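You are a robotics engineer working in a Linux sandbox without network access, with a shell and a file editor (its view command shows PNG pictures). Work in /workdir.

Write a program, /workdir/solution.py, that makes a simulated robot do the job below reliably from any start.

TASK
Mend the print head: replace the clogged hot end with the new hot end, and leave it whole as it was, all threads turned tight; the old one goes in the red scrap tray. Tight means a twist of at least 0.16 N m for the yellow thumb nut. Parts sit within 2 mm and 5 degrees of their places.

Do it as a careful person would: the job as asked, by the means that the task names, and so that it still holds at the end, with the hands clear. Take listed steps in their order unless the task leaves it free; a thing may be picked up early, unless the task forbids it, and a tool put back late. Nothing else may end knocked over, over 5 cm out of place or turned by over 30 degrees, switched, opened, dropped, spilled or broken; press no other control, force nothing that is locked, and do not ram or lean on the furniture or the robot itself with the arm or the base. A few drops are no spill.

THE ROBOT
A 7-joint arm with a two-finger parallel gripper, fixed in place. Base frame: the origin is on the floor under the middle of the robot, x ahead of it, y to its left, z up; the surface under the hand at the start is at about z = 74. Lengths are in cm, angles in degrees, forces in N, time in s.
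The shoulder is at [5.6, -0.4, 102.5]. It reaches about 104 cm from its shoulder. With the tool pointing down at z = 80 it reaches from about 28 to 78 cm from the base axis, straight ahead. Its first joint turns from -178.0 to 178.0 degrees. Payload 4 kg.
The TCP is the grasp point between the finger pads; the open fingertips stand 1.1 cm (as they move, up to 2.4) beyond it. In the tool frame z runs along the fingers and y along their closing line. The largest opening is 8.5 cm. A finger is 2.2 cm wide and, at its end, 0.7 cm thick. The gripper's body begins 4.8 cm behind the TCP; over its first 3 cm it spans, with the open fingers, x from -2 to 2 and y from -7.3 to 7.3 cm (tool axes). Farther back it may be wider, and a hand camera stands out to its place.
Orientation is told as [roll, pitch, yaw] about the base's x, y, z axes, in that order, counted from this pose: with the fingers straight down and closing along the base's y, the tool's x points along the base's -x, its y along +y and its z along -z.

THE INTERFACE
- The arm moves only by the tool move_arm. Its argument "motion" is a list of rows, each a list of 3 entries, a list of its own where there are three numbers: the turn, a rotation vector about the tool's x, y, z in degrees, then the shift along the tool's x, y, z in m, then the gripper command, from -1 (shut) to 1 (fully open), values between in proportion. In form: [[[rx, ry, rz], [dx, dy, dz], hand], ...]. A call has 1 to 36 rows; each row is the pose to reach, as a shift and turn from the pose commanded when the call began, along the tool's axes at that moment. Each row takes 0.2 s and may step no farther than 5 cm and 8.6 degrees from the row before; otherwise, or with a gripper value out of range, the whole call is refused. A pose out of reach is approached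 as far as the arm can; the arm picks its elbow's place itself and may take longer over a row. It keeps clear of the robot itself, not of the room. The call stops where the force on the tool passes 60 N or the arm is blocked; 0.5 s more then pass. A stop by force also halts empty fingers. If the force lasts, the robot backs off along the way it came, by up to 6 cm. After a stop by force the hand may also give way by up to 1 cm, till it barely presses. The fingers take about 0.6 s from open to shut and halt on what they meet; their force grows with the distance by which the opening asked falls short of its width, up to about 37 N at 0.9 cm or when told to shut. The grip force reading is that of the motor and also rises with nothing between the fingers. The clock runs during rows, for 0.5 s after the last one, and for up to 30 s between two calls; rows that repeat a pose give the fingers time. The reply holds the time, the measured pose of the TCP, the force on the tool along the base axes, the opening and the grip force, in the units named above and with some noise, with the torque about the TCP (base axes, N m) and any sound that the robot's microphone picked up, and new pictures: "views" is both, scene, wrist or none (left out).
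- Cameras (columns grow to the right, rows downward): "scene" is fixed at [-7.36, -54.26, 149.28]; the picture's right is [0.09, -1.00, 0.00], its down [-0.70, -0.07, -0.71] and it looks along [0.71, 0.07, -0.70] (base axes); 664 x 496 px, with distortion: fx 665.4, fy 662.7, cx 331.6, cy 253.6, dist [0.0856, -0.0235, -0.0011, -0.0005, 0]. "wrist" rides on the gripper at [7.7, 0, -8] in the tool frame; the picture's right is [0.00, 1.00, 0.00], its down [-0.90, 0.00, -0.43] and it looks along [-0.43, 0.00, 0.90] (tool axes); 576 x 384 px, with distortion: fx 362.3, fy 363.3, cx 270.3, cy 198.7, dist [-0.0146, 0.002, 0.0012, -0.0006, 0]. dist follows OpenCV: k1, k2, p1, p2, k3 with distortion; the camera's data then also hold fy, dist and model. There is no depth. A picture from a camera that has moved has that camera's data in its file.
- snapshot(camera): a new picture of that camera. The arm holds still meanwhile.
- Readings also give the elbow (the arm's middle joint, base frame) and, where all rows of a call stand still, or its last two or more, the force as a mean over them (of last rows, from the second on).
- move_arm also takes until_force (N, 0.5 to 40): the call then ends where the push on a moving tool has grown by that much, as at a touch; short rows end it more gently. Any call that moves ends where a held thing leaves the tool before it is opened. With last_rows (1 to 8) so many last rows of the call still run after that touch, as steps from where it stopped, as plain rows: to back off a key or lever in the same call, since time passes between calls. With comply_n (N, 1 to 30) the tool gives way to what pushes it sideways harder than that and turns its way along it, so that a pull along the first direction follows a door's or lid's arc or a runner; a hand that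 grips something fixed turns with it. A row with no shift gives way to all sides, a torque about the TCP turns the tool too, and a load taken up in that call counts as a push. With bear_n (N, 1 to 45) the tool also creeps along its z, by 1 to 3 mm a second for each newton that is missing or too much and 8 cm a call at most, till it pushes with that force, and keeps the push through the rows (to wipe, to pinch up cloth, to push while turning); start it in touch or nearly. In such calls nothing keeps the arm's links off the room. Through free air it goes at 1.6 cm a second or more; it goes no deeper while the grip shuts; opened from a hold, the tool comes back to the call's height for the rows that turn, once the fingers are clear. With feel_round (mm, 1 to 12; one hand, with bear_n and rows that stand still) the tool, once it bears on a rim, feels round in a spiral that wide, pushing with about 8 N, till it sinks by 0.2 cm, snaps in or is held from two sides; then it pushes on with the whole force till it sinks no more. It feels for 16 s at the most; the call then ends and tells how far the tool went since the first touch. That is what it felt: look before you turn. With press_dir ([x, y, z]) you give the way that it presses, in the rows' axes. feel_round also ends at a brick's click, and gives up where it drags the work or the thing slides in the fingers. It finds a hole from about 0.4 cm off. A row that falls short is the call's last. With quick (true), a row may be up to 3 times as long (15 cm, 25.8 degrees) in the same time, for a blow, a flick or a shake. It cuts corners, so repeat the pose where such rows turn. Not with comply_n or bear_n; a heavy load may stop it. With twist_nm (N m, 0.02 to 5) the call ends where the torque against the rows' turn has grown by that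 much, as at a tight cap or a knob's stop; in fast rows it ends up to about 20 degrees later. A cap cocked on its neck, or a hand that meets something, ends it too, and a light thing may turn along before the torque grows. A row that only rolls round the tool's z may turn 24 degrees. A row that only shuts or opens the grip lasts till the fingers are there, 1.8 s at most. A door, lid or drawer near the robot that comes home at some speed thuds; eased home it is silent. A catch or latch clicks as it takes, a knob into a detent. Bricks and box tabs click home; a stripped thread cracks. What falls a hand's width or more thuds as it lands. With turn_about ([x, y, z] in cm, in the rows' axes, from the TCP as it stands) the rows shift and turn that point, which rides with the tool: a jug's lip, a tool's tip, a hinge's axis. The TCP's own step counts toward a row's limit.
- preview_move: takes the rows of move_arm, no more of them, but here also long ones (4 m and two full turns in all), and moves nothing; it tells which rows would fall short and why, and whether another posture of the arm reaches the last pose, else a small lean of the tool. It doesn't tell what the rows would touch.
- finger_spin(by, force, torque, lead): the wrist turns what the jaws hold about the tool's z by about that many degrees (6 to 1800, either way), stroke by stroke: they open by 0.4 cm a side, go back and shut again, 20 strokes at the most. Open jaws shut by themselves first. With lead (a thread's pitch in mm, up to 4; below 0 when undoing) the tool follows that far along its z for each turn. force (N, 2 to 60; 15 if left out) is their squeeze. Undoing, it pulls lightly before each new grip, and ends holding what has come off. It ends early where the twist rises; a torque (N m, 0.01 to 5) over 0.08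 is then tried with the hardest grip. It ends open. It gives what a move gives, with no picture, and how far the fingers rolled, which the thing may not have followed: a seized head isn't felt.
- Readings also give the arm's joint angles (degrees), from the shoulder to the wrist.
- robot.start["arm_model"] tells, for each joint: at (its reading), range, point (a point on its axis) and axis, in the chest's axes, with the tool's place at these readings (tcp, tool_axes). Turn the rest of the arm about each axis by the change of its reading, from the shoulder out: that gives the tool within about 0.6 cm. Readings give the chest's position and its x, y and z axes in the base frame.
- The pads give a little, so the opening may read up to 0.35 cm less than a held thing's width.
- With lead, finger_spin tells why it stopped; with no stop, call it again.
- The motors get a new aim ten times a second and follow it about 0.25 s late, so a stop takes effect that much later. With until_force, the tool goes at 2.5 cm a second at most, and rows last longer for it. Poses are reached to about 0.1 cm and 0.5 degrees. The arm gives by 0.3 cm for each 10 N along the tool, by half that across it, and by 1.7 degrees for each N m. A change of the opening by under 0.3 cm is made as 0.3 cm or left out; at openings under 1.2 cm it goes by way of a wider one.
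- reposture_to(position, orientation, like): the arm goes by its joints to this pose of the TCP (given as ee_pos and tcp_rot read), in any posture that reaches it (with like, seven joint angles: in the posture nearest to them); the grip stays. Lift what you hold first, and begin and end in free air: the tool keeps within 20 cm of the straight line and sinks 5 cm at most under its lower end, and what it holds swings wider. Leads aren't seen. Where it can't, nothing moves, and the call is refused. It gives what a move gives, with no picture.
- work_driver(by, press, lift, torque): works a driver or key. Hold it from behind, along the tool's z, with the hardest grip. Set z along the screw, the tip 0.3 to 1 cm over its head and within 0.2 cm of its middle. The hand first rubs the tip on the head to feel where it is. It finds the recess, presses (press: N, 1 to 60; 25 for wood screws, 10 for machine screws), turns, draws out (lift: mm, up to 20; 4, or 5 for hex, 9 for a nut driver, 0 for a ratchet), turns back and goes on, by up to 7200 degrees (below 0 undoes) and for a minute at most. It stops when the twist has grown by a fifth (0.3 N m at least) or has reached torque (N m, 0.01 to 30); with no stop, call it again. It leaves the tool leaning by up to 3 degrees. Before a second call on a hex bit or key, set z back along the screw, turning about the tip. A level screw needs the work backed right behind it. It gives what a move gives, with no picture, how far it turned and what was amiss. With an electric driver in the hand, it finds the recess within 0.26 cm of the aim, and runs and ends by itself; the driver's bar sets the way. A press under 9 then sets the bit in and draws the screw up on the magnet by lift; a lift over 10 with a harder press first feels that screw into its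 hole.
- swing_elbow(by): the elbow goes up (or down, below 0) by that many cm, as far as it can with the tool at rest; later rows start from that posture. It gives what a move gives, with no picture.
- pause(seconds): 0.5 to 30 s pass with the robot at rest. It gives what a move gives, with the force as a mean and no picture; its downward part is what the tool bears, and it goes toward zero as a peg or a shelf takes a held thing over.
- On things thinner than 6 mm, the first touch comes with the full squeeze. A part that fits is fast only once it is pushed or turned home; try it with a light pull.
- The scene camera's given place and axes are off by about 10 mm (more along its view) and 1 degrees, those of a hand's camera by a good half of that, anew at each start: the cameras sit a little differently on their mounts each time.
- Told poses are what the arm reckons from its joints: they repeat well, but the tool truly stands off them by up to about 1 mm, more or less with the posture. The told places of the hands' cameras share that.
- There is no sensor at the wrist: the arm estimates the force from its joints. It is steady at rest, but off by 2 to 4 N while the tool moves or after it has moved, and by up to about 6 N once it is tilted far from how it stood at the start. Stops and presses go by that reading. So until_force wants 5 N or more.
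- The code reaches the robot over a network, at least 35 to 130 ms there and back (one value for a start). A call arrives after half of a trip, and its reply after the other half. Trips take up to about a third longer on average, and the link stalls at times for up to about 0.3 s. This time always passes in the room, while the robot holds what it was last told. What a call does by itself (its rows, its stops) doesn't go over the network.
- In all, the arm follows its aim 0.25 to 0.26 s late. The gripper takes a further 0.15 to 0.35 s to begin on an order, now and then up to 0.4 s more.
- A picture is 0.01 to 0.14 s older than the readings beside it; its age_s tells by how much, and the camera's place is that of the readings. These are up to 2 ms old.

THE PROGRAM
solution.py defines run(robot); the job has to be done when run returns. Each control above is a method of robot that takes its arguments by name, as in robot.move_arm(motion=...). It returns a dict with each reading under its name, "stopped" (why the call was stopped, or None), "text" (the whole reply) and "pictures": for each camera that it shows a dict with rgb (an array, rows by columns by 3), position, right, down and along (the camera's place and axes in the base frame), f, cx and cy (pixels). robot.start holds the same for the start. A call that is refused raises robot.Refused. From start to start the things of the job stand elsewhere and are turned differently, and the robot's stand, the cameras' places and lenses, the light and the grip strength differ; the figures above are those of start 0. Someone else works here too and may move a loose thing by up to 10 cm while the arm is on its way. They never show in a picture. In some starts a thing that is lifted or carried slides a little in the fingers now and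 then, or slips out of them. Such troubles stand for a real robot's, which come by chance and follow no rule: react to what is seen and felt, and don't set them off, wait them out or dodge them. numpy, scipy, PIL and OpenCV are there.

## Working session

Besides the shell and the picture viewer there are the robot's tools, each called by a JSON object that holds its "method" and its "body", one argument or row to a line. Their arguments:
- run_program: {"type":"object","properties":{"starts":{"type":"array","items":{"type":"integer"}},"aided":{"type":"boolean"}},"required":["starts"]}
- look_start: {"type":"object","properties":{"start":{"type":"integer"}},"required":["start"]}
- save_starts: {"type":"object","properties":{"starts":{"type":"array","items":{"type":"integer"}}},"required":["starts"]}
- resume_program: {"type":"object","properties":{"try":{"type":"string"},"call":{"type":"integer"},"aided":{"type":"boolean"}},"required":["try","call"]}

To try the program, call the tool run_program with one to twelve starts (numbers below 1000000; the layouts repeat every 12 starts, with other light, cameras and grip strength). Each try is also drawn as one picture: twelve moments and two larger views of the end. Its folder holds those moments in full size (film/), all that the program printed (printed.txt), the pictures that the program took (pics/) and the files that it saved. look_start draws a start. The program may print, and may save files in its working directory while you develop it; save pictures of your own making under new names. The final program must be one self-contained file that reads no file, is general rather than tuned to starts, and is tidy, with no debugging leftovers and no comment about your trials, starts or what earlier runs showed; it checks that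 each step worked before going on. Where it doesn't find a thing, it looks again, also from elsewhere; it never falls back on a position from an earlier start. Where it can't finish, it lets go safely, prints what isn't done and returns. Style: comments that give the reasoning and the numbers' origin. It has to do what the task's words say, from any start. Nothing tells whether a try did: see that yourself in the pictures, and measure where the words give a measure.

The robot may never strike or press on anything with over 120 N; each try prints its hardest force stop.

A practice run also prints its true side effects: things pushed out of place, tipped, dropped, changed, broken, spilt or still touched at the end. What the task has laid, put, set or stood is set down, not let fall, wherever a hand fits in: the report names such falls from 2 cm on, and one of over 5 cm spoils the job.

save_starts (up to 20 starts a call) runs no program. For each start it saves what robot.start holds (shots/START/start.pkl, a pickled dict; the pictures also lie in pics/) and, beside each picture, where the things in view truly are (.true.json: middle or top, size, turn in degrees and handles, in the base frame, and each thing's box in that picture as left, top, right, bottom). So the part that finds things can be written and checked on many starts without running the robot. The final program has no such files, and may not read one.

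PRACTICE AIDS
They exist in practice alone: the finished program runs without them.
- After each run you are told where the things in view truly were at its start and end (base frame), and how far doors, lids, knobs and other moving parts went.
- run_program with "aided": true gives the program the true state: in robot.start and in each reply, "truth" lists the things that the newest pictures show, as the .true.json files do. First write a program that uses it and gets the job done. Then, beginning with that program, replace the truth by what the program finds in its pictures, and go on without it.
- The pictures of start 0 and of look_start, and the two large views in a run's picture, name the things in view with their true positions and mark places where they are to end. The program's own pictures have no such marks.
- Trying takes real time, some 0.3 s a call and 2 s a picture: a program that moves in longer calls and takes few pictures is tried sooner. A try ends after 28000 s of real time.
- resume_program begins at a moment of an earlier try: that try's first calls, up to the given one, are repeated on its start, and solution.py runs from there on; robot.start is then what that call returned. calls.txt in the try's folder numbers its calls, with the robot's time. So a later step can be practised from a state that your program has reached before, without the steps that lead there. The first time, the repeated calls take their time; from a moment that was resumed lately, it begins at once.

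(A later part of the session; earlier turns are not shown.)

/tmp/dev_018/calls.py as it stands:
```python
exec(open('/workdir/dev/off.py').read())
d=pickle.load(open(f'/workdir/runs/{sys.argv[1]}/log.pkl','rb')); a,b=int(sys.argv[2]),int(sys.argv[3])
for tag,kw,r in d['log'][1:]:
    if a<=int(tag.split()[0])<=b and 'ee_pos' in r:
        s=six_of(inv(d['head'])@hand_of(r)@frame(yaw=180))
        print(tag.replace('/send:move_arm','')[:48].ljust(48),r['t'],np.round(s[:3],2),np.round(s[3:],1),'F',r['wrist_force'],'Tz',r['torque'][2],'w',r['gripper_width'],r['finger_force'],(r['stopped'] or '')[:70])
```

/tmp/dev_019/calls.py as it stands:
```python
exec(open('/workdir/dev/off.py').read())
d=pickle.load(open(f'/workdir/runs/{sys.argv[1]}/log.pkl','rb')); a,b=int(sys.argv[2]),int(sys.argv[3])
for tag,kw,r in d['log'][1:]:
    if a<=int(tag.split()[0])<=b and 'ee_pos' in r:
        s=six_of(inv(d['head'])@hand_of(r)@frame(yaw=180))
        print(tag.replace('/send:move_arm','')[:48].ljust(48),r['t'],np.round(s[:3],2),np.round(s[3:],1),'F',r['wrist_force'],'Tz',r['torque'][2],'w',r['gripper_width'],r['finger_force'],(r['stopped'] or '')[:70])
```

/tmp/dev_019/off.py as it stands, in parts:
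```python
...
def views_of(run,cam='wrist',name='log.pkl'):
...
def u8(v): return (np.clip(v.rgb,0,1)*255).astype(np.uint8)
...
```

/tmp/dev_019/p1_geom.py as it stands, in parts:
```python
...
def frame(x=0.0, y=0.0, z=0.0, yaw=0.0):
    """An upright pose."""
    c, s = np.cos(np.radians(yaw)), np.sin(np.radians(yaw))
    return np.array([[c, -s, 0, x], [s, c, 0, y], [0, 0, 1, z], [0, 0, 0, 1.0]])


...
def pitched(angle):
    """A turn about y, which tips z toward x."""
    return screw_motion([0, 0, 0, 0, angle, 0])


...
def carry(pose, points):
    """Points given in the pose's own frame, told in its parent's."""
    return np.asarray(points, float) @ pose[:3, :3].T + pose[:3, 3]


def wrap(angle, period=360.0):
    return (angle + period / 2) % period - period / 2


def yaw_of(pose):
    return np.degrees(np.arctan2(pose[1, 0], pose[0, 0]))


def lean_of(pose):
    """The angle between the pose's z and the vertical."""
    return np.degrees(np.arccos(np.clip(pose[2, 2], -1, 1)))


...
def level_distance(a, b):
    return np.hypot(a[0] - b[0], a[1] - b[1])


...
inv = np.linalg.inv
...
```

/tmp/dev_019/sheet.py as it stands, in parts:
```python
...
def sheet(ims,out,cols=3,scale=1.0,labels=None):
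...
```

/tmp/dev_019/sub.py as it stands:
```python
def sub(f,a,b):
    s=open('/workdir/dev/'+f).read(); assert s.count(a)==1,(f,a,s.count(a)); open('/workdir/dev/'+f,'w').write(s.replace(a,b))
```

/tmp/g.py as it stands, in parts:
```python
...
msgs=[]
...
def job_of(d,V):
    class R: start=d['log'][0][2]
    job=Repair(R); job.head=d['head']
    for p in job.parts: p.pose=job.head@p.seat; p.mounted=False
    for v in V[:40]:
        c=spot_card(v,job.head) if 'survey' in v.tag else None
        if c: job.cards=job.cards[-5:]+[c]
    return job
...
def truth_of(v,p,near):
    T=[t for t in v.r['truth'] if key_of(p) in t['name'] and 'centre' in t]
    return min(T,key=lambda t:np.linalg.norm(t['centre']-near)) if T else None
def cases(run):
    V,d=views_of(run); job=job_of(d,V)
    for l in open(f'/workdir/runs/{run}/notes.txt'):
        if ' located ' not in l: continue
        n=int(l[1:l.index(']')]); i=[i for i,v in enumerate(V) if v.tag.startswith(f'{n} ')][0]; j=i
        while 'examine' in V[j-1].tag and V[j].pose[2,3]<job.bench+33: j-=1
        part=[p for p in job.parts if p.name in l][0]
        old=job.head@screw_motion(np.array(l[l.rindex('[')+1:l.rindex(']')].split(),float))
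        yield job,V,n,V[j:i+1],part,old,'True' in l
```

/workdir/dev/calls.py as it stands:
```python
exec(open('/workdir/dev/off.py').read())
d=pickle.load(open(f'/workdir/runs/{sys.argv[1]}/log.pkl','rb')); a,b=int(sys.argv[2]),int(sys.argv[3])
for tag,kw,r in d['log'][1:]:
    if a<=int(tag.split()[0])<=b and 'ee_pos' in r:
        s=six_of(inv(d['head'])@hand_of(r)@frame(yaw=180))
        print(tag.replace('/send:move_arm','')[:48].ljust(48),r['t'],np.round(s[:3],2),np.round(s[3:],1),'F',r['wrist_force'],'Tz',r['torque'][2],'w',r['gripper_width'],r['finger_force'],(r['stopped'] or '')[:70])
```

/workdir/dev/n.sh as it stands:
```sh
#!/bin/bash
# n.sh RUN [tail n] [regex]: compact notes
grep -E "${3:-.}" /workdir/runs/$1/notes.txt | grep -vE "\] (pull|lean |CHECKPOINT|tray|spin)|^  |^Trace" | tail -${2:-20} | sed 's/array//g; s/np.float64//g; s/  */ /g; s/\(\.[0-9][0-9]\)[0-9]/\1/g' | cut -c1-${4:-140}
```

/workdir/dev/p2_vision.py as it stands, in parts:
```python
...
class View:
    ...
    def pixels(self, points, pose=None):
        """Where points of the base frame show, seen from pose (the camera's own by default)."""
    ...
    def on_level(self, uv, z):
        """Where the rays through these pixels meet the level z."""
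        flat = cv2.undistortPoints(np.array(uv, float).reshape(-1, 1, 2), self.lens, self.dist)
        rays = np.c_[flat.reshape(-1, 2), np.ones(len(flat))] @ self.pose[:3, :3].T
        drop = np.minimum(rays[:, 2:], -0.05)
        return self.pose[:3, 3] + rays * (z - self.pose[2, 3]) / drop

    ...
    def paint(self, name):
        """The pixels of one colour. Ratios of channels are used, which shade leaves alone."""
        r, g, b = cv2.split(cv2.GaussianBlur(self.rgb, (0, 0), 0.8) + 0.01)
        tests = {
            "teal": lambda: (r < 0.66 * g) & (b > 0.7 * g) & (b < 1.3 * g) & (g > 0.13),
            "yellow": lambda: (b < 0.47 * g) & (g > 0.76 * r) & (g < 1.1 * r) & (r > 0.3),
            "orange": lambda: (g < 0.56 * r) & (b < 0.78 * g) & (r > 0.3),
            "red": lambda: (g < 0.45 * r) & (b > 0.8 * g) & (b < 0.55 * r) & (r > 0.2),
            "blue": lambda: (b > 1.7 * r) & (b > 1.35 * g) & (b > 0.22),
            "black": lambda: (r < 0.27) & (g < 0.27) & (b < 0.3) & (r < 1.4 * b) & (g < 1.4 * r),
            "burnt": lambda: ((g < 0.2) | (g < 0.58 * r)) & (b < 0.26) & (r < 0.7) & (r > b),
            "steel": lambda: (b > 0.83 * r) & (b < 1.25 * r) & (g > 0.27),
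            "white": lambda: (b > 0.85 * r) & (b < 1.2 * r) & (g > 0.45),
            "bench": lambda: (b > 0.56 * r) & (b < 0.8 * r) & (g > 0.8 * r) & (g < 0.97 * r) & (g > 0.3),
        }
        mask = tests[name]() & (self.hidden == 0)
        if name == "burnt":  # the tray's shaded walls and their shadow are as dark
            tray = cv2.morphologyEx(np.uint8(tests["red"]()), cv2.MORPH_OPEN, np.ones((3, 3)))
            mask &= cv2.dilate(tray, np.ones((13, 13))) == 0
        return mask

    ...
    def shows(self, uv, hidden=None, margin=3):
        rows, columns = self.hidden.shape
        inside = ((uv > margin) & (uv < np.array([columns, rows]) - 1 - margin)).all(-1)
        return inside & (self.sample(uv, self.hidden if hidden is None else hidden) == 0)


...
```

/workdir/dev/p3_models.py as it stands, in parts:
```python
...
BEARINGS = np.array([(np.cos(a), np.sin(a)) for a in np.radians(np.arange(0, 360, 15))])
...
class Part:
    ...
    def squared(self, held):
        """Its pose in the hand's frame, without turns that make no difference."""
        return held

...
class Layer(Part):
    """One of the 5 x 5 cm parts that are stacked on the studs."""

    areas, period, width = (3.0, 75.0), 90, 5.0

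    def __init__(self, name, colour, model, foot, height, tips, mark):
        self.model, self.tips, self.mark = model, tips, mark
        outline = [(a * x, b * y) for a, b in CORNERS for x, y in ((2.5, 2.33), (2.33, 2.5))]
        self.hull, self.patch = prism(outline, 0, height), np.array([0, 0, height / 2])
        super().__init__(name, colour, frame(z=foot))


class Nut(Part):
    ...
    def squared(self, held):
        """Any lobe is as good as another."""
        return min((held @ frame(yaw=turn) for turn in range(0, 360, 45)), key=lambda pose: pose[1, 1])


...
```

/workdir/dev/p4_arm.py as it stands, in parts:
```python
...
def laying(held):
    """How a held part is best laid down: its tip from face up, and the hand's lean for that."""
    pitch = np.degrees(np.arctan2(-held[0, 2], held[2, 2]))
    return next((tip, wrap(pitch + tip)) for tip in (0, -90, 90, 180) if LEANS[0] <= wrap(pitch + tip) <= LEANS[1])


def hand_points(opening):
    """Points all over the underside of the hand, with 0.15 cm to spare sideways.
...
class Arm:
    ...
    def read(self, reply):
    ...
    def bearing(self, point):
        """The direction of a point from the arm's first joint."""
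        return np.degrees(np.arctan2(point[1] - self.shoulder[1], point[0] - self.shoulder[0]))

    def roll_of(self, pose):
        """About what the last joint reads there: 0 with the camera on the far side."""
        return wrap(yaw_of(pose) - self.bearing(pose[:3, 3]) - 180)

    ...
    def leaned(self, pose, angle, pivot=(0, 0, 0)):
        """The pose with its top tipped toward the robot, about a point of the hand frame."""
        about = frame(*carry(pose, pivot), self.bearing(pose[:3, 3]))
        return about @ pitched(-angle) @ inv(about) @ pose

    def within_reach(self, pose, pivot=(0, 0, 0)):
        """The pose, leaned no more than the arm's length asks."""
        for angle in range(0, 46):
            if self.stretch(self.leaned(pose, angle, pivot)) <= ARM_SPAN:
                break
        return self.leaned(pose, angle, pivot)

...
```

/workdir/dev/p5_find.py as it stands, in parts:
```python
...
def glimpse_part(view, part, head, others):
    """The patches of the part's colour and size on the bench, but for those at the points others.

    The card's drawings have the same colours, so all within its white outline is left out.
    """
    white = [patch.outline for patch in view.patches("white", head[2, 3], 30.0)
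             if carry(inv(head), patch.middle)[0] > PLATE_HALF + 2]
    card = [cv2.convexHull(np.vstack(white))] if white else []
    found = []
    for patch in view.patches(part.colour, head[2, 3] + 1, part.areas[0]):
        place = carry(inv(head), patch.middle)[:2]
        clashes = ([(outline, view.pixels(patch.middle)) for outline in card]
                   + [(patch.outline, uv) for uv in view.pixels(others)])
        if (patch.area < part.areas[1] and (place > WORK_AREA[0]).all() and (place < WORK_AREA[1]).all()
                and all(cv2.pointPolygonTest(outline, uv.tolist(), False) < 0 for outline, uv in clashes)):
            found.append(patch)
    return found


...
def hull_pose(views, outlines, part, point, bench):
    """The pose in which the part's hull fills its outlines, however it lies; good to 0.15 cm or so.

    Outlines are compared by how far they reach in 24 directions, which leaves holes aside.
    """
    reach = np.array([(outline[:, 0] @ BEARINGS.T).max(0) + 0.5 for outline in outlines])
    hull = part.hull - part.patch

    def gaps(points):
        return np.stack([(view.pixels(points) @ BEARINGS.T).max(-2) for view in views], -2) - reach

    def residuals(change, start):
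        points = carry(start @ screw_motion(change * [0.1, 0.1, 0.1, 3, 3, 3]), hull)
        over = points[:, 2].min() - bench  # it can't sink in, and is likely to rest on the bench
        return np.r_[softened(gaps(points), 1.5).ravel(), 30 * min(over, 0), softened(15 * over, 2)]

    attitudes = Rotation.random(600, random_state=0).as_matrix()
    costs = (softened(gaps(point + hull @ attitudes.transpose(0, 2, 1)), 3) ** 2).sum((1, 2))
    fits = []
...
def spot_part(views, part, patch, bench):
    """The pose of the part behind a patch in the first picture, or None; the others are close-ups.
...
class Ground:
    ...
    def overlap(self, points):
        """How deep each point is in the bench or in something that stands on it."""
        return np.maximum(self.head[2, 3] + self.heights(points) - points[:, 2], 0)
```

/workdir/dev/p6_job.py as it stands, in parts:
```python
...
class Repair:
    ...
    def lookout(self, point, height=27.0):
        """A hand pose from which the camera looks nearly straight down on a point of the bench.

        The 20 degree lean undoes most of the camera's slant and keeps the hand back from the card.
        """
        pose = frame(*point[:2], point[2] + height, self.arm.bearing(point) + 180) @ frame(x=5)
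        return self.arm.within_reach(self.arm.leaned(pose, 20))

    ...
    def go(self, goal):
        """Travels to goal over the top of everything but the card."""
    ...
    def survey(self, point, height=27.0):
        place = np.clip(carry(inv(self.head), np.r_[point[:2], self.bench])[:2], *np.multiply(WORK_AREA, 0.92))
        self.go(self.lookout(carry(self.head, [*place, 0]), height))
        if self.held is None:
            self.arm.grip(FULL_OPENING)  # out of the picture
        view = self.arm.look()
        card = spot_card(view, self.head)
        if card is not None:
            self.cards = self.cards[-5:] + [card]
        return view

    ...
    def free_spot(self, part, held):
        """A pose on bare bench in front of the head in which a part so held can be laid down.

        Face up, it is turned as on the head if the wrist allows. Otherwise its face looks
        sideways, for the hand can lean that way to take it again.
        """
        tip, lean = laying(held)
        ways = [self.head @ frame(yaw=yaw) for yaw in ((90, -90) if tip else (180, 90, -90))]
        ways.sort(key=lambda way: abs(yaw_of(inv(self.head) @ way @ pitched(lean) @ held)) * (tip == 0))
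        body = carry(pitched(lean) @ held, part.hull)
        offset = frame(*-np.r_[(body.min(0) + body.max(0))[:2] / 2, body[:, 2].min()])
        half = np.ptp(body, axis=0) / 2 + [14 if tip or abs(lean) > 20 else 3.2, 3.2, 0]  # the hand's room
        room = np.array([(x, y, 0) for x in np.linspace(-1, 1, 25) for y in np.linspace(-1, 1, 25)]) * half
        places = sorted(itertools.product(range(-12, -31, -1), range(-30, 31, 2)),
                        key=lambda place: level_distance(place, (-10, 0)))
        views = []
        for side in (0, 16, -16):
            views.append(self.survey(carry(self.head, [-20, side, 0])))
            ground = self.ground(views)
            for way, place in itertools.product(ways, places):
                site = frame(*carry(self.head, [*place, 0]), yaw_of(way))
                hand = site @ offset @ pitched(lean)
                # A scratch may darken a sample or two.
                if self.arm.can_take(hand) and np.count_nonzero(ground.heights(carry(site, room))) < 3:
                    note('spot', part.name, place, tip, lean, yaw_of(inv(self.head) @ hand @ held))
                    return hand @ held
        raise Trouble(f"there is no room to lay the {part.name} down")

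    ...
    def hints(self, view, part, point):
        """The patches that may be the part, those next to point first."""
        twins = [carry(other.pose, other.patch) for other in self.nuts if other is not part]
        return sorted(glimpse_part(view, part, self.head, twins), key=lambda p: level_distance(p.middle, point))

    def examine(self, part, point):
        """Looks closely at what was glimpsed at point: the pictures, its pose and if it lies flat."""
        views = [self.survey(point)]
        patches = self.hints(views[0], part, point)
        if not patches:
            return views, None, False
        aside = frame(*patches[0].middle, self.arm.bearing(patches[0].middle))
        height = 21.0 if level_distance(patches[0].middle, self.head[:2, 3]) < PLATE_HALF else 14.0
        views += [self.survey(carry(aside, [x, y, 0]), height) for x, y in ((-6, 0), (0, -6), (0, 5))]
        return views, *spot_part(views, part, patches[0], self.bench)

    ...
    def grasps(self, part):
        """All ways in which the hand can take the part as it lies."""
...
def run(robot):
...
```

```bash
cd /workdir; for s in 1 5 7 9 11; do echo "== $s"; grep -E "STOP|FAILED" runs/021_start$s/notes.txt | tail -3 | cut -c1-230; n=$(grep FAILED runs/021_start$s/notes.txt | sed 's/\[\([0-9]*\)\].*/\1/'); python3 dev/calls.py 021_start$s $((n-5)) $((n-1)) | cut -c1-200 | sed 's/  */ /g'; done
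```

```text
== 1
[680] FAILED Traceback (most recent call last):
675 scrap_old/fetch/locate/examine/survey/look 1000.6 [-29.07 11.12 27.01] [ -1. -19.7 -6.3] F [-2.2, -1.8, -0.1] Tz 0.29 w 8.53 0.1 
676 scrap_old/fetch/locate/examine/survey/go/tra 1002.9 [-34.65 11.73 14.94] [ -1.1 -19.7 -6.3] F [-3.0, -0.8, 0.3] Tz 0.28 w 8.53 0.0 
677 scrap_old/fetch/locate/examine/survey/go/tra 1003.6 [-34.77 11.7 14.69] [ -1.1 -19.7 -6.3] F [-3.7, -1.3, 0.6] Tz 0.22 w 8.53 0.1 
678 scrap_old/fetch/locate/examine/survey/go/tra 1004.4 [-34.76 11.68 14.7 ] [ -1.1 -19.7 -6.3] F [-3.6, -0.9, 0.4] Tz 0.13 w 8.53 0.0 
679 scrap_old/fetch/locate/examine/survey/go/tra 1008.1 [-34.74 11.71 26.92] [ -1. -19.8 -6.4] F [-2.8, -1.8, 0.9] Tz 0.22 w 8.53 0.1 
== 5
[381] FAILED Traceback (most recent call last):
376 take_off/fetch/locate/examine/survey/look 621.4 [-33.52 1.83 26.93] [ -4. -19.7 -23.2] F [-3.7, 3.5, -0.4] Tz -0.19 w 8.47 0.1 
377 take_off/fetch/locate/examine/survey/go/trav 622.9 [-37.92 3.81 16.55] [ -4.1 -19.8 -23.6] F [-1.6, 1.9, 1.1] Tz -0.01 w 8.47 0.0 
378 take_off/fetch/locate/examine/survey/go/trav 624.2 [-37.92 3.8 16.45] [ -4.1 -19.8 -23.6] F [-3.1, 1.7, 1.2] Tz -0.02 w 8.47 0.0 
379 take_off/fetch/locate/examine/survey/go/trav 625.5 [-37.98 3.89 16.25] [ -4.1 -19.8 -23.6] F [-1.8, 1.2, 1.6] Tz -0.09 w 8.47 0.0 
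380 take_off/fetch/locate/examine/survey/go/trav 628.0 [-37.94 3.88 27.03] [ -4.2 -19.9 -23.7] F [-1.7, 0.0, -1.2] Tz -0.2 w 8.47 0.1 
== 7
[816] FAILED Traceback (most recent call last):
811 put_in/fetch/locate/examine/survey/go/travel 1227.1 [-37.04 3.96 17.8 ] [ -0.1 -20. -2.2] F [-1.1, 0.3, 0.5] Tz 0.16 w 8.52 0.1 
812 put_in/fetch/locate/examine/survey/go/travel 1227.9 [-37.07 3.99 17.69] [ -0.1 -20. -2.2] F [-0.7, 1.2, 0.6] Tz 0.05 w 8.52 0.1 
813 put_in/fetch/locate/examine/survey/go/travel 1228.7 [-37.07 3.97 17.57] [ -0.1 -20. -2.2] F [-0.8, 2.9, 0.4] Tz -0.05 w 8.52 0.2 
814 put_in/fetch/locate/examine/survey/go/travel 1229.7 [-37.06 4.02 17.76] [ -0.2 -20.1 -2.2] F [-0.5, 1.9, 0.6] Tz -0.04 w 8.52 0.1 
815 put_in/fetch/locate/examine/survey/go/travel 1230.7 [-32.76 3.74 17.74] [ -0.6 -19.7 -2.1] F [0.3, 2.6, 0.0] Tz -0.06 w 8.52 0.1 
== 9
[221] FAILED Traceback (most recent call last):
216 take_off/fetch/locate/examine/survey/look 401.3 [-28.84 2.05 26.95] [ 0.6 -20.1 3.2] F [0.9, -0.9, -0.8] Tz 0.11 w 8.52 0.0 
217 take_off/fetch/locate/examine/survey/go/trav 403.1 [-34.36 1.69 14.96] [ 0.6 -20.1 3.2] F [0.5, -1.0, -0.8] Tz 0.04 w 8.52 0.0 
218 take_off/fetch/locate/examine/survey/go/trav 403.9 [-34.39 1.69 14.83] [ 0.5 -20.1 3.2] F [-0.2, -0.3, -1.6] Tz -0.11 w 8.52 0.2 
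219 take_off/fetch/locate/examine/survey/go/trav 404.7 [-34.41 1.71 14.71] [ 0.6 -20.1 3.2] F [1.0, -0.1, -1.5] Tz -0.16 w 8.52 0.1 
220 take_off/fetch/locate/examine/survey/go/trav 408.2 [-34.39 1.7 27. ] [ 0.5 -20.3 3.1] F [0.1, 0.7, -0.2] Tz -0.21 w 8.52 0.1 
== 11
[116] STOP ['dropping', 'move', 'send'] stopped in row 6: the arm was blocked (arm near the robot's body); the commanded pose is now the measured one
[117] FAILED Traceback (most recent call last):
112 take_off/fetch/locate/survey/go/travel/glide 204.6 [ -4.5 -13.77 26.97] [ -4.8 -19.5 -26. ] F [-0.2, 0.5, 0.6] Tz -0.14 w 8.51 0.1 
113 take_off/fetch/locate/survey/look 205.3 [ -4.53 -13.8 27.02] [ -4.8 -19.6 -26. ] F [-0.2, 1.0, 0.0] Tz -0.15 w 8.51 0.1 
114 take_off/fetch/locate/survey/go/travel/glide 207.3 [-20.79 1.58 27. ] [ -3.3 -19.7 -17.5] F [2.3, 0.9, -1.4] Tz -0.12 w 8.51 0.0 
115 take_off/fetch/locate/survey/look 208.0 [-20.75 1.53 26.98] [ -3.3 -19.6 -17.6] F [2.6, 1.2, -2.0] Tz -0.12 w 8.51 0.0 
116 take_off/fetch/locate/examine/survey/go/trav 210.0 [-37.67 11.07 27.03] [ -1.8 -20.2 -8.2] F [1.3, 0.8, -0.9] Tz -0.1 w 8.51 0.1 stopped in row 6: the arm was blocked (arm near the robot's body
```

```bash
cd /workdir; for s in 0 3 6 8; do echo "== $s"; n=$(grep -n INJECTED runs/021_start$s/notes.txt | tail -1 | cut -d: -f1); tail -n +$n runs/021_start$s/notes.txt | grep -vE "^  |^Trace" | head -16 | sed 's/array//g; s/  */ /g; s/\(\.[0-9][0-9]\)[0-9]/\1/g' | cut -c1-130; done; cat > /tmp/x.py <<'E'
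exec(open('/tmp/g.py').read())
ims=[];lab=[]
for s in (0,3,6,8):
    V,d=views_of(f'021_start{s}')
    L=[v for v in V if 'locate' in v.tag]
    k=len(L)-1
    while k>0 and L[k].n-L[k-1].n<8: k-=1
    L=L[k:]
    E=[v for v in L if 'examine' in v.tag][:4] or L[:4]
    ims+=[u8(v) for v in E]; lab+=[f'{s} {v.tag[:4]}' for v in E]
sheet(ims,'/tmp/a.png',4,.75,lab)
E
python3 /tmp/x.py
```

```text
== 0
[398] INJECTED fan shroud
[398] SLIPPED fan shroud [-6.03 4.05 13.52]
[402] spot fan shroud (-19, 8) 0 0.0 -0.0
[404] on head fan shroud 0.16 [-0.02 -0.05 0.46 -0.00 -0.30 -1.24]
[406] on head fan shroud 0.09 [ 0.01 -0.03 0.27 0.22 0.00 0.53]
[502] FAILED Traceback (most recent call last):
<run_path>.Trouble: the fan shroud wasn't found

== 3
[404] INJECTED cooling fan
[404] SLIPPED cooling fan [-5.52 -2.66 13.51]
[408] spot cooling fan (-16, -8) 0 0.0 -0.0
[410] on head cooling fan 0.19 [-0.04 -0.00 0.53 -0.34 0.39 0.42]
[412] on head cooling fan 0.15 [-0.03 0.05 0.60 0.18 0.24 -1.67]
[423] flat cooling fan 0.25 0.60 1.1
[423] hull cooling fan [1.05 1.48 2.60] [65.77 65.77 65.77]
[423] located cooling fan False [-11.39 2.67 1.64 13.70 168.13 6.70] 167.93
[423] grasp cooling fan (np.float64(2.86), ([ 0.3, 0. , 0.8, 104.1, 104.1, 37.9]), 6.3, 36, 89) 10
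[426] spot cooling fan (-26, 0) -90 50.0 -0.0
[433] down None [-0.02 -0.00 0.02 -0.16 0.11 -0.00]
[443] set down cooling fan -0.05
[460] flat cooling fan 0.19 -0.08 3.0
[460] hull cooling fan [ 2.09 6.27 17.85] [214.69 214.69 219.40]
[487] flat cooling fan 0.19 0.18 3.0
[487] hull cooling fan [ 2.45 6.15 15.97] [215.35 215.36 219.99]
== 6
[332] INJECTED cooling fan
[332] SLIPPED cooling fan [-4.49 -2.24 13.51]
[336] spot cooling fan (-18, -8) 0 0.0 -0.0
[338] on head cooling fan 0.25 [-0.06 0.01 0.24 0.16 -0.06 1.10]
[340] on head cooling fan 0.10 [-0.00 0.06 0.43 0.01 0.23 -1.27]
[382] FAILED Traceback (most recent call last):
<run_path>.Trouble: the cooling fan wasn't found

== 8
[434] INJECTED cooling fan
[434] SLIPPED cooling fan [-4.79 -3.15 13.42]
[438] spot cooling fan (-19, 8) 0 0.0 -0.0
[440] on head cooling fan 0.22 [-0.02 0.02 0.42 -0.31 -0.05 -0.51]
[442] on head cooling fan 0.26 [0.17 0.03 0.73 0.56 0.3 0.19 ]
[453] flat cooling fan 0.38 0.02 0.3
[453] hull cooling fan [0.55 0.85 1.29] [24.65 24.65 24.66]
[453] located cooling fan False [ -9.53 -2.00 1. -30.84 177.33 -0. ] 180.0
[453] grasp cooling fan (np.float64(3.0), ([ -0.6, 0. , 0.8, -0. , -130. , -0. ]), 6.3, 50, 38) 16
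[458] spot cooling fan (-19, 16) 90 -40.0 49.40
[463] down None [ 0.04 0.01 -0.05 -0.04 0.1 -0.04]
[472] set down cooling fan 0.03
[486] flat cooling fan 0.21 -0.03 3.5
[486] hull cooling fan [ 1.65 3.83 14.62] [175.80 175.90 175.95 ]
[507] flat cooling fan 0.22 -0.02 3.4
[507] hull cooling fan [ 1.61 3.60 14.68] [177.14 177.20 177.27]
```

View /tmp/a.png

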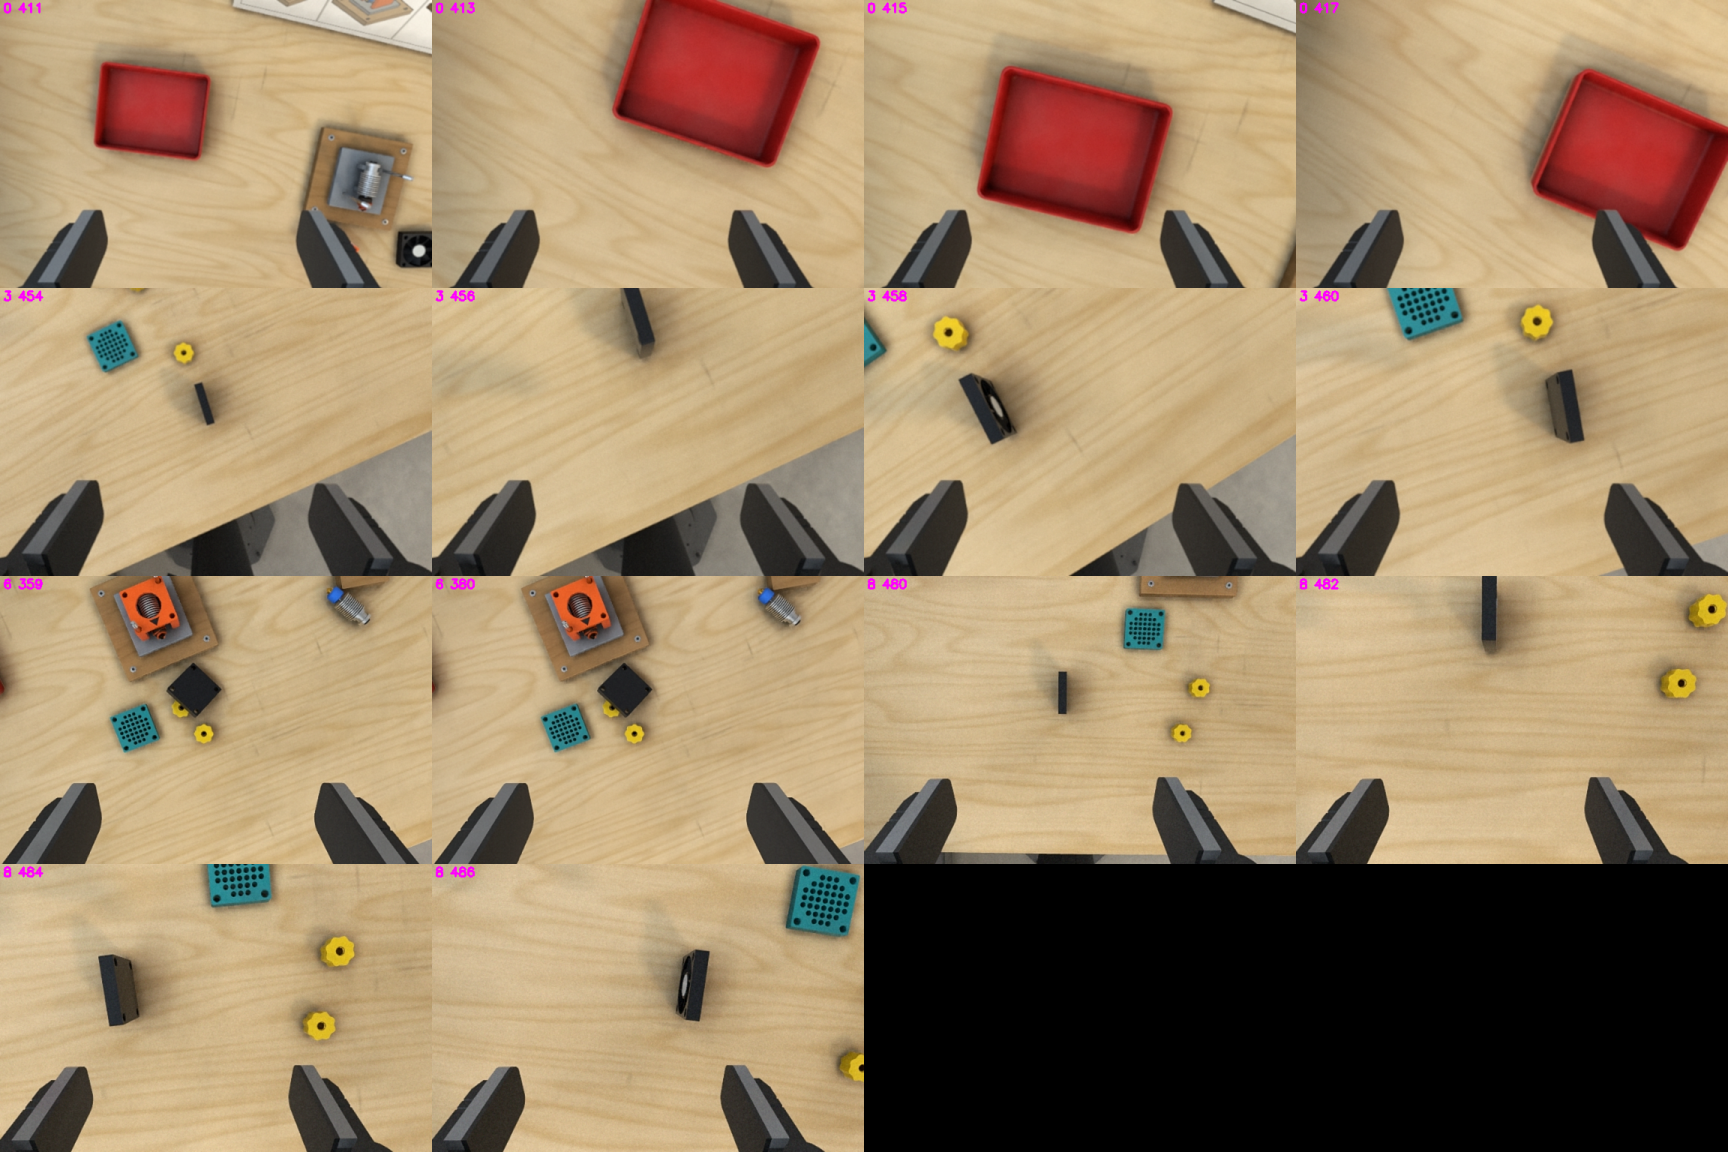

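```bash
cd /workdir; s=4; n=$(grep -n INJECTED runs/021_start$s/notes.txt | tail -1 | cut -d: -f1); tail -n +$n runs/021_start$s/notes.txt | grep -E "located|grasp|down|width|SLIP" | head -30 | sed 's/array//g; s/np.float64//g; s/near thumb nut//; s/  */ /g; s/\(\.[0-9]\)[0-9]*/\1/g' | cut -c1-130; cat > /tmp/x.py <<'E'
exec(open('/tmp/g.py').read())
V,d=views_of(f'021_start8')
for n,uv in (('484',[(172,165),(168,180),(185,180),(150,160)]),('482',[(258,93),(258,60),(270,95)])):
    v=[v for v in V if v.tag.startswith(n+' ')][0]
    print([v.rgb[y,x].round(2) for x,y in uv])
V,d=views_of(f'021_start3')
for n,uv in (('460',[(345,160),(352,165),(368,160),(335,165)]),('456',[(283,80),(280,50)])):
    v=[v for v in V if v.tag.startswith(n+' ')][0]
    print([v.rgb[y,x].round(2) for x,y in uv])
V,d=views_of(f'021_start4')
L=[v for v in V if 'examine' in v.tag]
E=L[-1::-4][:8][::-1]
sheet([u8(v)[60:300,130:450] for v in E],'/tmp/a.png',4,1,[v.tag[:5] for v in E])
E
python3 /tmp/x.py
```

```text
[1192] SLIPPED [-2.8 1.9 13.4]
[1208] located False [-16.4 -0.4 1.1 75.1 -65.3 75.1] 90.0
[1208] grasp ((2.2), ([-0.7, 0. , 1.2, 0. , 90. , 0. ]), 3.5, 0, -53) 12
[1218] down None [-0.0 0.0 -0.0 0.1 0.1 -0.0]
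[1227] set down 0.0
[1241] located False [-22.0 0.7 1.1 70.0 -68.7 70.0 ] 90.0
[1241] grasp ((2.2), ([-0.7, 0. , 1.2, 0. , 90. , -0. ]), 3.5, 0, -57) 12
[1253] down None [-0.0 0.0 0.0 -0. 0.0 -0.0]
[1262] set down -0.0
[1276] located False [-28.0 0.7 1.1 68.8 -69.5 68.8] 90.0
[1276] grasp ((2.2), ([-0.7, 0. , 1.2, 0. , 90. , 0. ]), 3.5, 0, -55) 8
[1288] down None [ 0.0 0.0 0.0 0.1 0.1 -0.0]
[1297] set down 0.0
[1314] located False [-17.8 -3.3 1.1 69.7 -69.0 69.7] 90.0
[1314] grasp ((2.2), ([-0.7, -0. , 1.2, 0. , 90. , -0. ]), 3.5, 0, -56) 12
[1324] down None [-0.0 -0.0 0. 0.1 -0.0 -0.2]
[1337] set down 0.0
[1351] located False [-23.0 -1.2 1.1 69.6 -69.0 69.6] 90.0
[1351] grasp ((2.2), ([-0.7, 0. , 1.2, 0. , 90. , 0. ]), 3.5, 0, -55) 12
[1359] down None [ 0.0 -0.0 -0.0 0.1 0.1 -0.1 ]
[1376] set down -0.0
[1390] located False [-28.9 0.7 1.1 70.7 -68.3 70.7] 90.0
[1390] grasp ((2.2), ([-0.7, 0. , 1.2, 0. , 90. , 0. ]), 3.5, 0, -52) 12
[1398] down None [-0.0 0.0 0.0 0.2 0. -0.0 ]
[1409] set down -0.0
[1423] located False [-17.9 -3.2 1.1 70.0 -68.7 70.0] 90.0
[1423] grasp ((2.2), ([-0.7, 0. , 1.2, 0. , 90. , -0. ]), 3.5, 0, -56) 12
[1431] down None [ 0.0 0.0 -0.0 0.2 -0.0 0.1]
[1440] set down 0.0
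[1457] located False [-24.0 0.7 1.1 70.0 -68.8 70.0] 90.0
[array([0.27, 0.22, 0.17], dtype=float32), array([0.27, 0.23, 0.17], dtype=float32), array([0.37, 0.3 , 0.22], dtype=float32), array([0.18, 0.2 , 0.22], dtype=float32)]
[array([0.36, 0.3 , 0.24], dtype=float32), array([0.13, 0.16, 0.17], dtype=float32), array([0.44, 0.37, 0.27], dtype=float32)]
[array([0.31, 0.27, 0.22], dtype=float32), array([0.31, 0.27, 0.2 ], dtype=float32), array([0.13, 0.14, 0.15], dtype=float32), array([0.43, 0.39, 0.31], dtype=float32)]
[array([0.32, 0.27, 0.22], dtype=float32), array([0.15, 0.15, 0.16], dtype=float32)]
```

View /tmp/a.png

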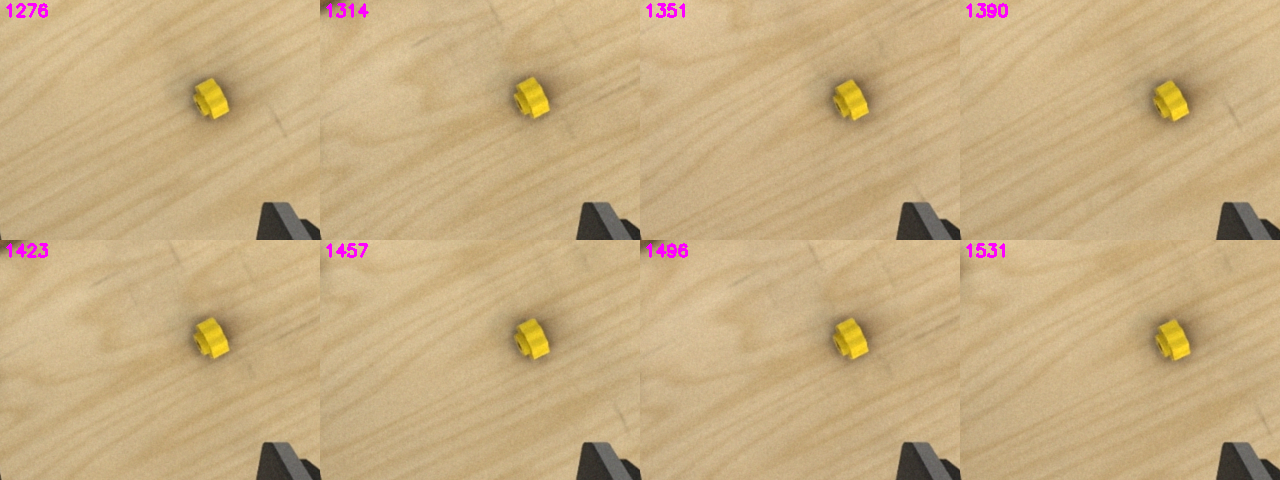

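```bash
cd /workdir; cat > /tmp/x.py <<'E'
exec(open('/tmp/g.py').read())
for job,V,n,views,part,old,was in cases('021_start4'):
    if n not in (1208,1241,1276): continue
    part.pose=old; arm=job.arm; print(n, 'bearing',round(arm.bearing(old[:3,3])-yaw_of(job.head)))
    ground=job.ground(views,[carry(part.pose,part.hull)])
    for hand,w,op in job.grasps(part):
        if op<w+1: continue
        o=ground.overlap(carry(hand,hand_points(op))); held=part.squared(inv(hand)@part.pose)
        print('  lean',round(lean_of(hand)),'roll',round(arm.roll_of(hand)),np.round(laying(held)),o.max().round(2),o.sum().round(1),held[:3,3].round(1))
E
python3 /tmp/x.py
```

```text
1208 bearing -29
  lean 0 roll 127 [90.  0.] 0.0 0.0 [-0.7 -0.  -1.4]
  lean 40 roll 127 [ 90. -40.] 0.0 0.0 [-1.   0.  -1.3]
  lean 45 roll 128 [90.  0.] 0.81 17.1 [-0.7 -0.  -2.2]
  lean 0 roll -53 [-90.   0.] 0.0 0.0 [ 0.7  0.  -1.4]
  lean 50 roll -53 [-90.  50.] 0.0 0.0 [ 0.9  0.  -1.1]
  lean 45 roll -52 [-90.   0.] 0.81 17.1 [ 0.7  0.  -2.2]
1241 bearing -31
  lean 0 roll 123 [90.  0.] 0.0 0.0 [-0.7  0.  -1.4]
  lean 40 roll 122 [ 90. -40.] 0.0 0.0 [-1.   0.  -1.3]
  lean 45 roll 124 [90.  0.] 0.81 17.1 [-0.7  0.  -2.2]
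  lean 0 roll -57 [-90.   0.] 0.0 0.0 [ 0.7 -0.  -1.4]
  lean 50 roll -58 [-90.  50.] 0.0 0.0 [ 0.9  0.  -1.1]
  lean 45 roll -56 [-90.   0.] 0.81 17.1 [ 0.7  0.  -2.2]
1276 bearing -35
  lean 0 roll 125 [90.  0.] 0.0 0.0 [-0.7  0.  -1.4]
  lean 40 roll 124 [ 90. -40.] 0.0 0.0 [-1.   0.  -1.3]
  lean 0 roll -55 [-90.   0.] 0.0 0.0 [ 0.7 -0.  -1.4]
  lean 50 roll -56 [-90.  50.] 0.0 0.0 [ 0.9  0.  -1.1]
```

```bash
cd /workdir; python3 - <<'E'
import sys; sys.path.insert(0,'dev')
from sub import sub
sub('p2_vision.py',"(r < 0.27) & (g < 0.27) & (b < 0.3) & (r < 1.4 * b) & (g < 1.4 * r)","(r < 0.36) & (g < 0.32) & (b < 0.3) & (r < 1.65 * b) & (g < 1.4 * r)")
sub('p3_models.py',"    areas, period, width = (3.0, 75.0), 90, 5.0","    period, width = 90, 5.0")
sub('p3_models.py',"        self.model, self.tips, self.mark = model, tips, mark\n","        self.model, self.tips, self.mark, self.areas = model, tips, mark, (1 + 2 * height, 75.0)\n")
sub('p5_find.py','''    reach = np.array([(outline[:, 0] @ BEARINGS.T).max(0) + 0.5 for outline in outlines])
    hull = part.hull - part.patch

    def gaps(points):
        return np.stack([(view.pixels(points) @ BEARINGS.T).max(-2) for view in views], -2) - reach
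''','''    ends = np.array([outline[(outline[:, 0] @ BEARINGS.T).argmax(0), 0] for outline in outlines])
    reach = (ends * BEARINGS).sum(2) + 0.5
    # Where the picture's border or a finger cuts an outline, the part may reach on.
    cut = np.array([~view.shows(uv + 3 * BEARINGS, margin=0) for view, uv in zip(views, ends)])
    hull = part.hull - part.patch

    def gaps(points):
        over = np.stack([(view.pixels(points) @ BEARINGS.T).max(-2) for view in views], -2) - reach
        return np.where(cut, np.minimum(over, 0), over)
''')
sub('p6_job.py','''        The 20 degree lean undoes most of the camera's slant and keeps the hand back from the card.
        """
        pose = frame(*point[:2], point[2] + height, self.arm.bearing(point) + 180) @ frame(x=5)
        return self.arm.within_reach(self.arm.leaned(pose, 20))''','''        A lean of 20 degrees undoes most of the camera's slant and keeps the hand back from the card.
        Near the robot the arm has no room for that, so there the hand looks back from beyond the point.
        """
        arm = self.arm
        lean = np.interp(level_distance(point, arm.shoulder), [35, 52], [0, 20])
        back = 5 - (height + 10) * np.tan(np.radians(20 - lean))  # the camera is 10 cm over the TCP
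        pose = frame(*point[:2], point[2] + height, arm.bearing(point) + 180) @ frame(x=back)
        return arm.within_reach(arm.leaned(pose, lean))''')
sub('p6_job.py',"""        self.go(self.lookout(carry(self.head, [*place, 0]), height))
""","""        with suppress(Trouble):  # a picture from short of that place may do as well
            self.go(self.lookout(carry(self.head, [*place, 0]), height))
""")
sub('p6_job.py',"""        twins = [carry(other.pose, other.patch) for other in self.nuts if other is not part]""","""        twins = [carry(nut.pose, nut.patch) for nut in self.nuts if nut is not part and part in self.nuts]""")
sub('p5_find.py',"""+ [(patch.outline, uv) for uv in view.pixels(others)])""","""+ [(patch.outline, view.pixels(point)) for point in others])""")
sub('p6_job.py',"((-6, 0), (0, -6), (0, 5))","((-3, 0), (1, -6), (1, 6))")
sub('p6_job.py',"""        ways = [self.head @ frame(yaw=yaw) for yaw in ((90, -90) if tip else (180, 90, -90))]
        ways.sort(key=lambda way: abs(yaw_of(inv(self.head) @ way @ pitched(lean) @ held)) * (tip == 0))
""","""        turns = [90, -90] if tip else sorted(
            (180, 90, -90), key=lambda turn: abs(yaw_of(frame(yaw=turn) @ pitched(lean) @ held)))
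""")
sub('p6_job.py',"""            for way, place in itertools.product(ways, places):
                site = frame(*carry(self.head, [*place, 0]), yaw_of(way))
""","""            for turn, place in itertools.product(turns, places):
                point = carry(self.head, [*place, 0])
                site = frame(*point, turn + (self.arm.bearing(point) if tip else yaw_of(self.head)))
""")
sub('p6_job.py',"""Otherwise its face looks
        sideways, for the hand can lean that way to take it again.""","""Otherwise its face looks
        across the arm, for the hand can lean either way there to take it again.""")
E
cat > /tmp/g2.py <<'E'
exec(open('/tmp/g.py').read())
from multiprocessing import Pool
def one(run):
    out=[]; V,d=views_of(run); job=job_of(d,V); s=run[-2:]
    notes=[(int(l[1:l.index(']')]),l) for l in open(f'/workdir/runs/{run}/notes.txt') if l.startswith('[') and ' flat ' in l]
    done=set()
    for n,l in notes:
        if n in done: continue
        done.add(n)
        i=[i for i,v in enumerate(V) if v.tag.startswith(f'{n} ')][0]; views=V[i-3:i+1]
        part=[p for p in job.parts if p.name in l][0]
        c=views[1].on_level([[288,150]],job.bench+1)[0]
        t=next((x for x in (truth_of(v,part,c) for v in views[::-1] if v.r.get('truth')) if x is not None),None)
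        if t is None: continue
        c=np.array(t['centre']); part.pose=job.head@part.seat
        P=sorted(glimpse_part(views[0],part,job.head,[]),key=lambda p:level_distance(p.middle,c))
        if not P: out.append(f'{s} {n} {part.name} NO HINT'); continue
        msgs.clear(); pose,flat=spot_part(views,part,P[0],job.bench)
        if pose is None: out.append(f'{s} {n} {part.name} NONE {msgs}'); continue
        m=carry(pose,part.middle if not isinstance(part,HotEnd) else [-.3,0,0]); e=np.linalg.norm(m-t['centre']); lean=lean_of(pose)
        bad= e>0.35 or (abs(lean-t['tilt'])>10 and not isinstance(part,HotEnd) and not ('grille' in part.name and abs(180-lean-t['tilt'])<10)) or ('shroud' in part.name and flat and abs(wrap(yaw_of(pose)-t['yaw']-90))>10)
        if bad: out.append(f"{s} {n} {part.name} flat={flat} e={e:.2f} lean={lean:.0f} true={t['tilt']} z={t['centre'][2]-74:.1f} "+'|'.join(x for x in msgs if x.startswith(('hull','flat')))[-70:])
        else: out.append('.' if flat else 'o')
    return out
import glob
with Pool(2) as p: R=sum(p.map(one,sorted(os.path.basename(x) for x in glob.glob(f'/workdir/runs/{sys.argv[1]}_start*'))),[])
print(''.join(x for x in R if len(x)==1)); print('\n'.join(x[:170] for x in R if len(x)>1))
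E
time python3 /tmp/g2.py 021
```

```text
..o.oo...oo.o.....o.o.........oo...o....o..oo....o.o.ooo........oo..o.......oo.o.ooo.ooo..oo.oo......ooo......oooooooooooo.o..o....o.o..o.......ooo.oo..oooo.
10 380 cooling fan NONE ['mark [0.87 0.86 0.88]', 'mark [0.87 0.79 0.87]', 'mark [0.87 0.86 0.88]', 'mark [0.87 0.79 0.87]', 'mark [0.86 0.85 0.87]', 'mark [0.84 0.77 0.8
10 405 cooling fan NONE ['mark [0.87 0.85 0.88]', 'mark [0.86 0.78 0.87]', 'mark [0.87 0.85 0.88]', 'mark [0.86 0.78 0.87]', 'mark [0.86 0.84 0.88]', 'mark [0.85 0.77 0.8
10 673 clogged hot end flat=False e=0.96 lean=27 true=168 z=1.1 flat clogged hot end 0.4 -0.05 -0.4
10 698 clogged hot end flat=False e=0.36 lean=12 true=168 z=1.1 flat clogged hot end 0.38 -0.05 -0.3
10 1276 near thumb nut NONE []
10 1490 far thumb nut flat=False e=0.38 lean=145 true=43 z=1.0  0.51 0.09 0.2|hull far thumb nut [0.54 0.83 1.24] [23.25 23.25 23.35]
real	0m57.728s
user	1m43.209s
sys	0m4.152s
```

```bash
cd /workdir; cat > /tmp/x.py <<'E'
exec(open('/tmp/g.py').read())
V,d=views_of('021_start10'); job=job_of(d,V); ims=[];lab=[]
for n in (380,673,1276,1490):
    i=[i for i,v in enumerate(V) if v.tag.startswith(f'{n} ')][0]
    ims+=[u8(v)[20:280,110:470] for v in V[i-3:i+1]]; lab+=[v.tag[:5] for v in V[i-3:i+1]]
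sheet(ims,'/tmp/a.png',4,1,lab)
E
python3 /tmp/x.py; dev/n.sh 021_start10 200 "^\[(38.|39.|40.|41.|42.|43.|67.|68.|69.|70.|127.|128.|129.|130.|149.|150.|151.)\] (flat|hull|located|grasp|leaning|down|width)" 120 | head -40
```

```text
[380] flat cooling fan 0.58 0.93 1.3
[380] hull cooling fan [0.96 1.36 4.27] [78.90 78.90 80.95]
[380] located cooling fan False [ -8.64 4.37 1.34 -8.86 -26.70 -17.99] 28.01
[380] grasp cooling fan ((0.55), ([ 0., 0., -0., 0., 0., -0.]), 6.3, 28, -22) 32
[392] down 78.13 [-0.39 -0.02 0.67 -0.28 0.34 -0.35 ]
[405] flat cooling fan 0.58 0.83 1.2
[405] hull cooling fan [0.64 0.98 2.19] [43.19 43.19 47.00]
[405] located cooling fan False [ -8.79 4.25 1.3 -23.18 -5.91 -20.90] 23.79
[405] grasp cooling fan ((1.38), ([ -0.1, 0. , 0.6, -11.8, 11.8, -89.4]), 6.3, 12, 65) 28
[417] down None [-0.05 -0.00 0.04 0.22 0.06 -0.15]
[673] flat clogged hot end 0.39 -0.04 -0.4
[673] leaning 0.59
[673] located clogged hot end False [ 4.35 20.08 2.13 -39.68 -0.72 -168.17] 26.50
[673] grasp clogged hot end ((1.86), ([ 1.2, -0. , -0.9, -76.1, -0. , -163.1]), 2.900000000000004, 24, -9) 40
[685] down 78.67 [-0.20 -0.00 0.50 0.14 -0.00 -0.12]
[698] flat clogged hot end 0.63 -0.08 -0.3
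[698] leaning 0.58
[698] located clogged hot end True [ 4.05 20.24 1.1 -0. -0. -177.38] 0.0
[698] grasp clogged hot end ((2.07), ([ -0.6, 0. , -0.7, -46.6, -0. , -173.9]), 2.900000000000004, 38, -26) 39
[1276] flat near thumb nut 0.7 -0.42 -0.1
[1276] hull near thumb nut [0.33 0.50 0.75] [ 9.97 10.00 10.08]
[1276] located near thumb nut False [ -13.14 6.34 1.47 -44.60 -174.38 -0.00] 179.99
[1276] grasp near thumb nut ((2.89), ([ 0.2, -0. , 1.1, 0. , 140. , 0. ]), 3.59, 40, -79) 32
[1284] down None [-0.00 0.01 -0.03 0.24 -0.09 0.05]
[1490] flat far thumb nut 0.50 0.08 0.2
[1490] hull far thumb nut [0.54 0.82 1.24] [23.24 23.24 23.34]
[1490] located far thumb nut False [ -11.11 -2.90 1.91 -53.74 -135.96 -17.12] 144.65
[1490] grasp far thumb nut ((2.41), ([ 0.5, -0. , 1.5, -0. , -130. , 0. ]), 3.59, 15, -41) 8
[1506] down None [-0.02 0.01 -0.02 -0.00 -0.15 0.00]
```

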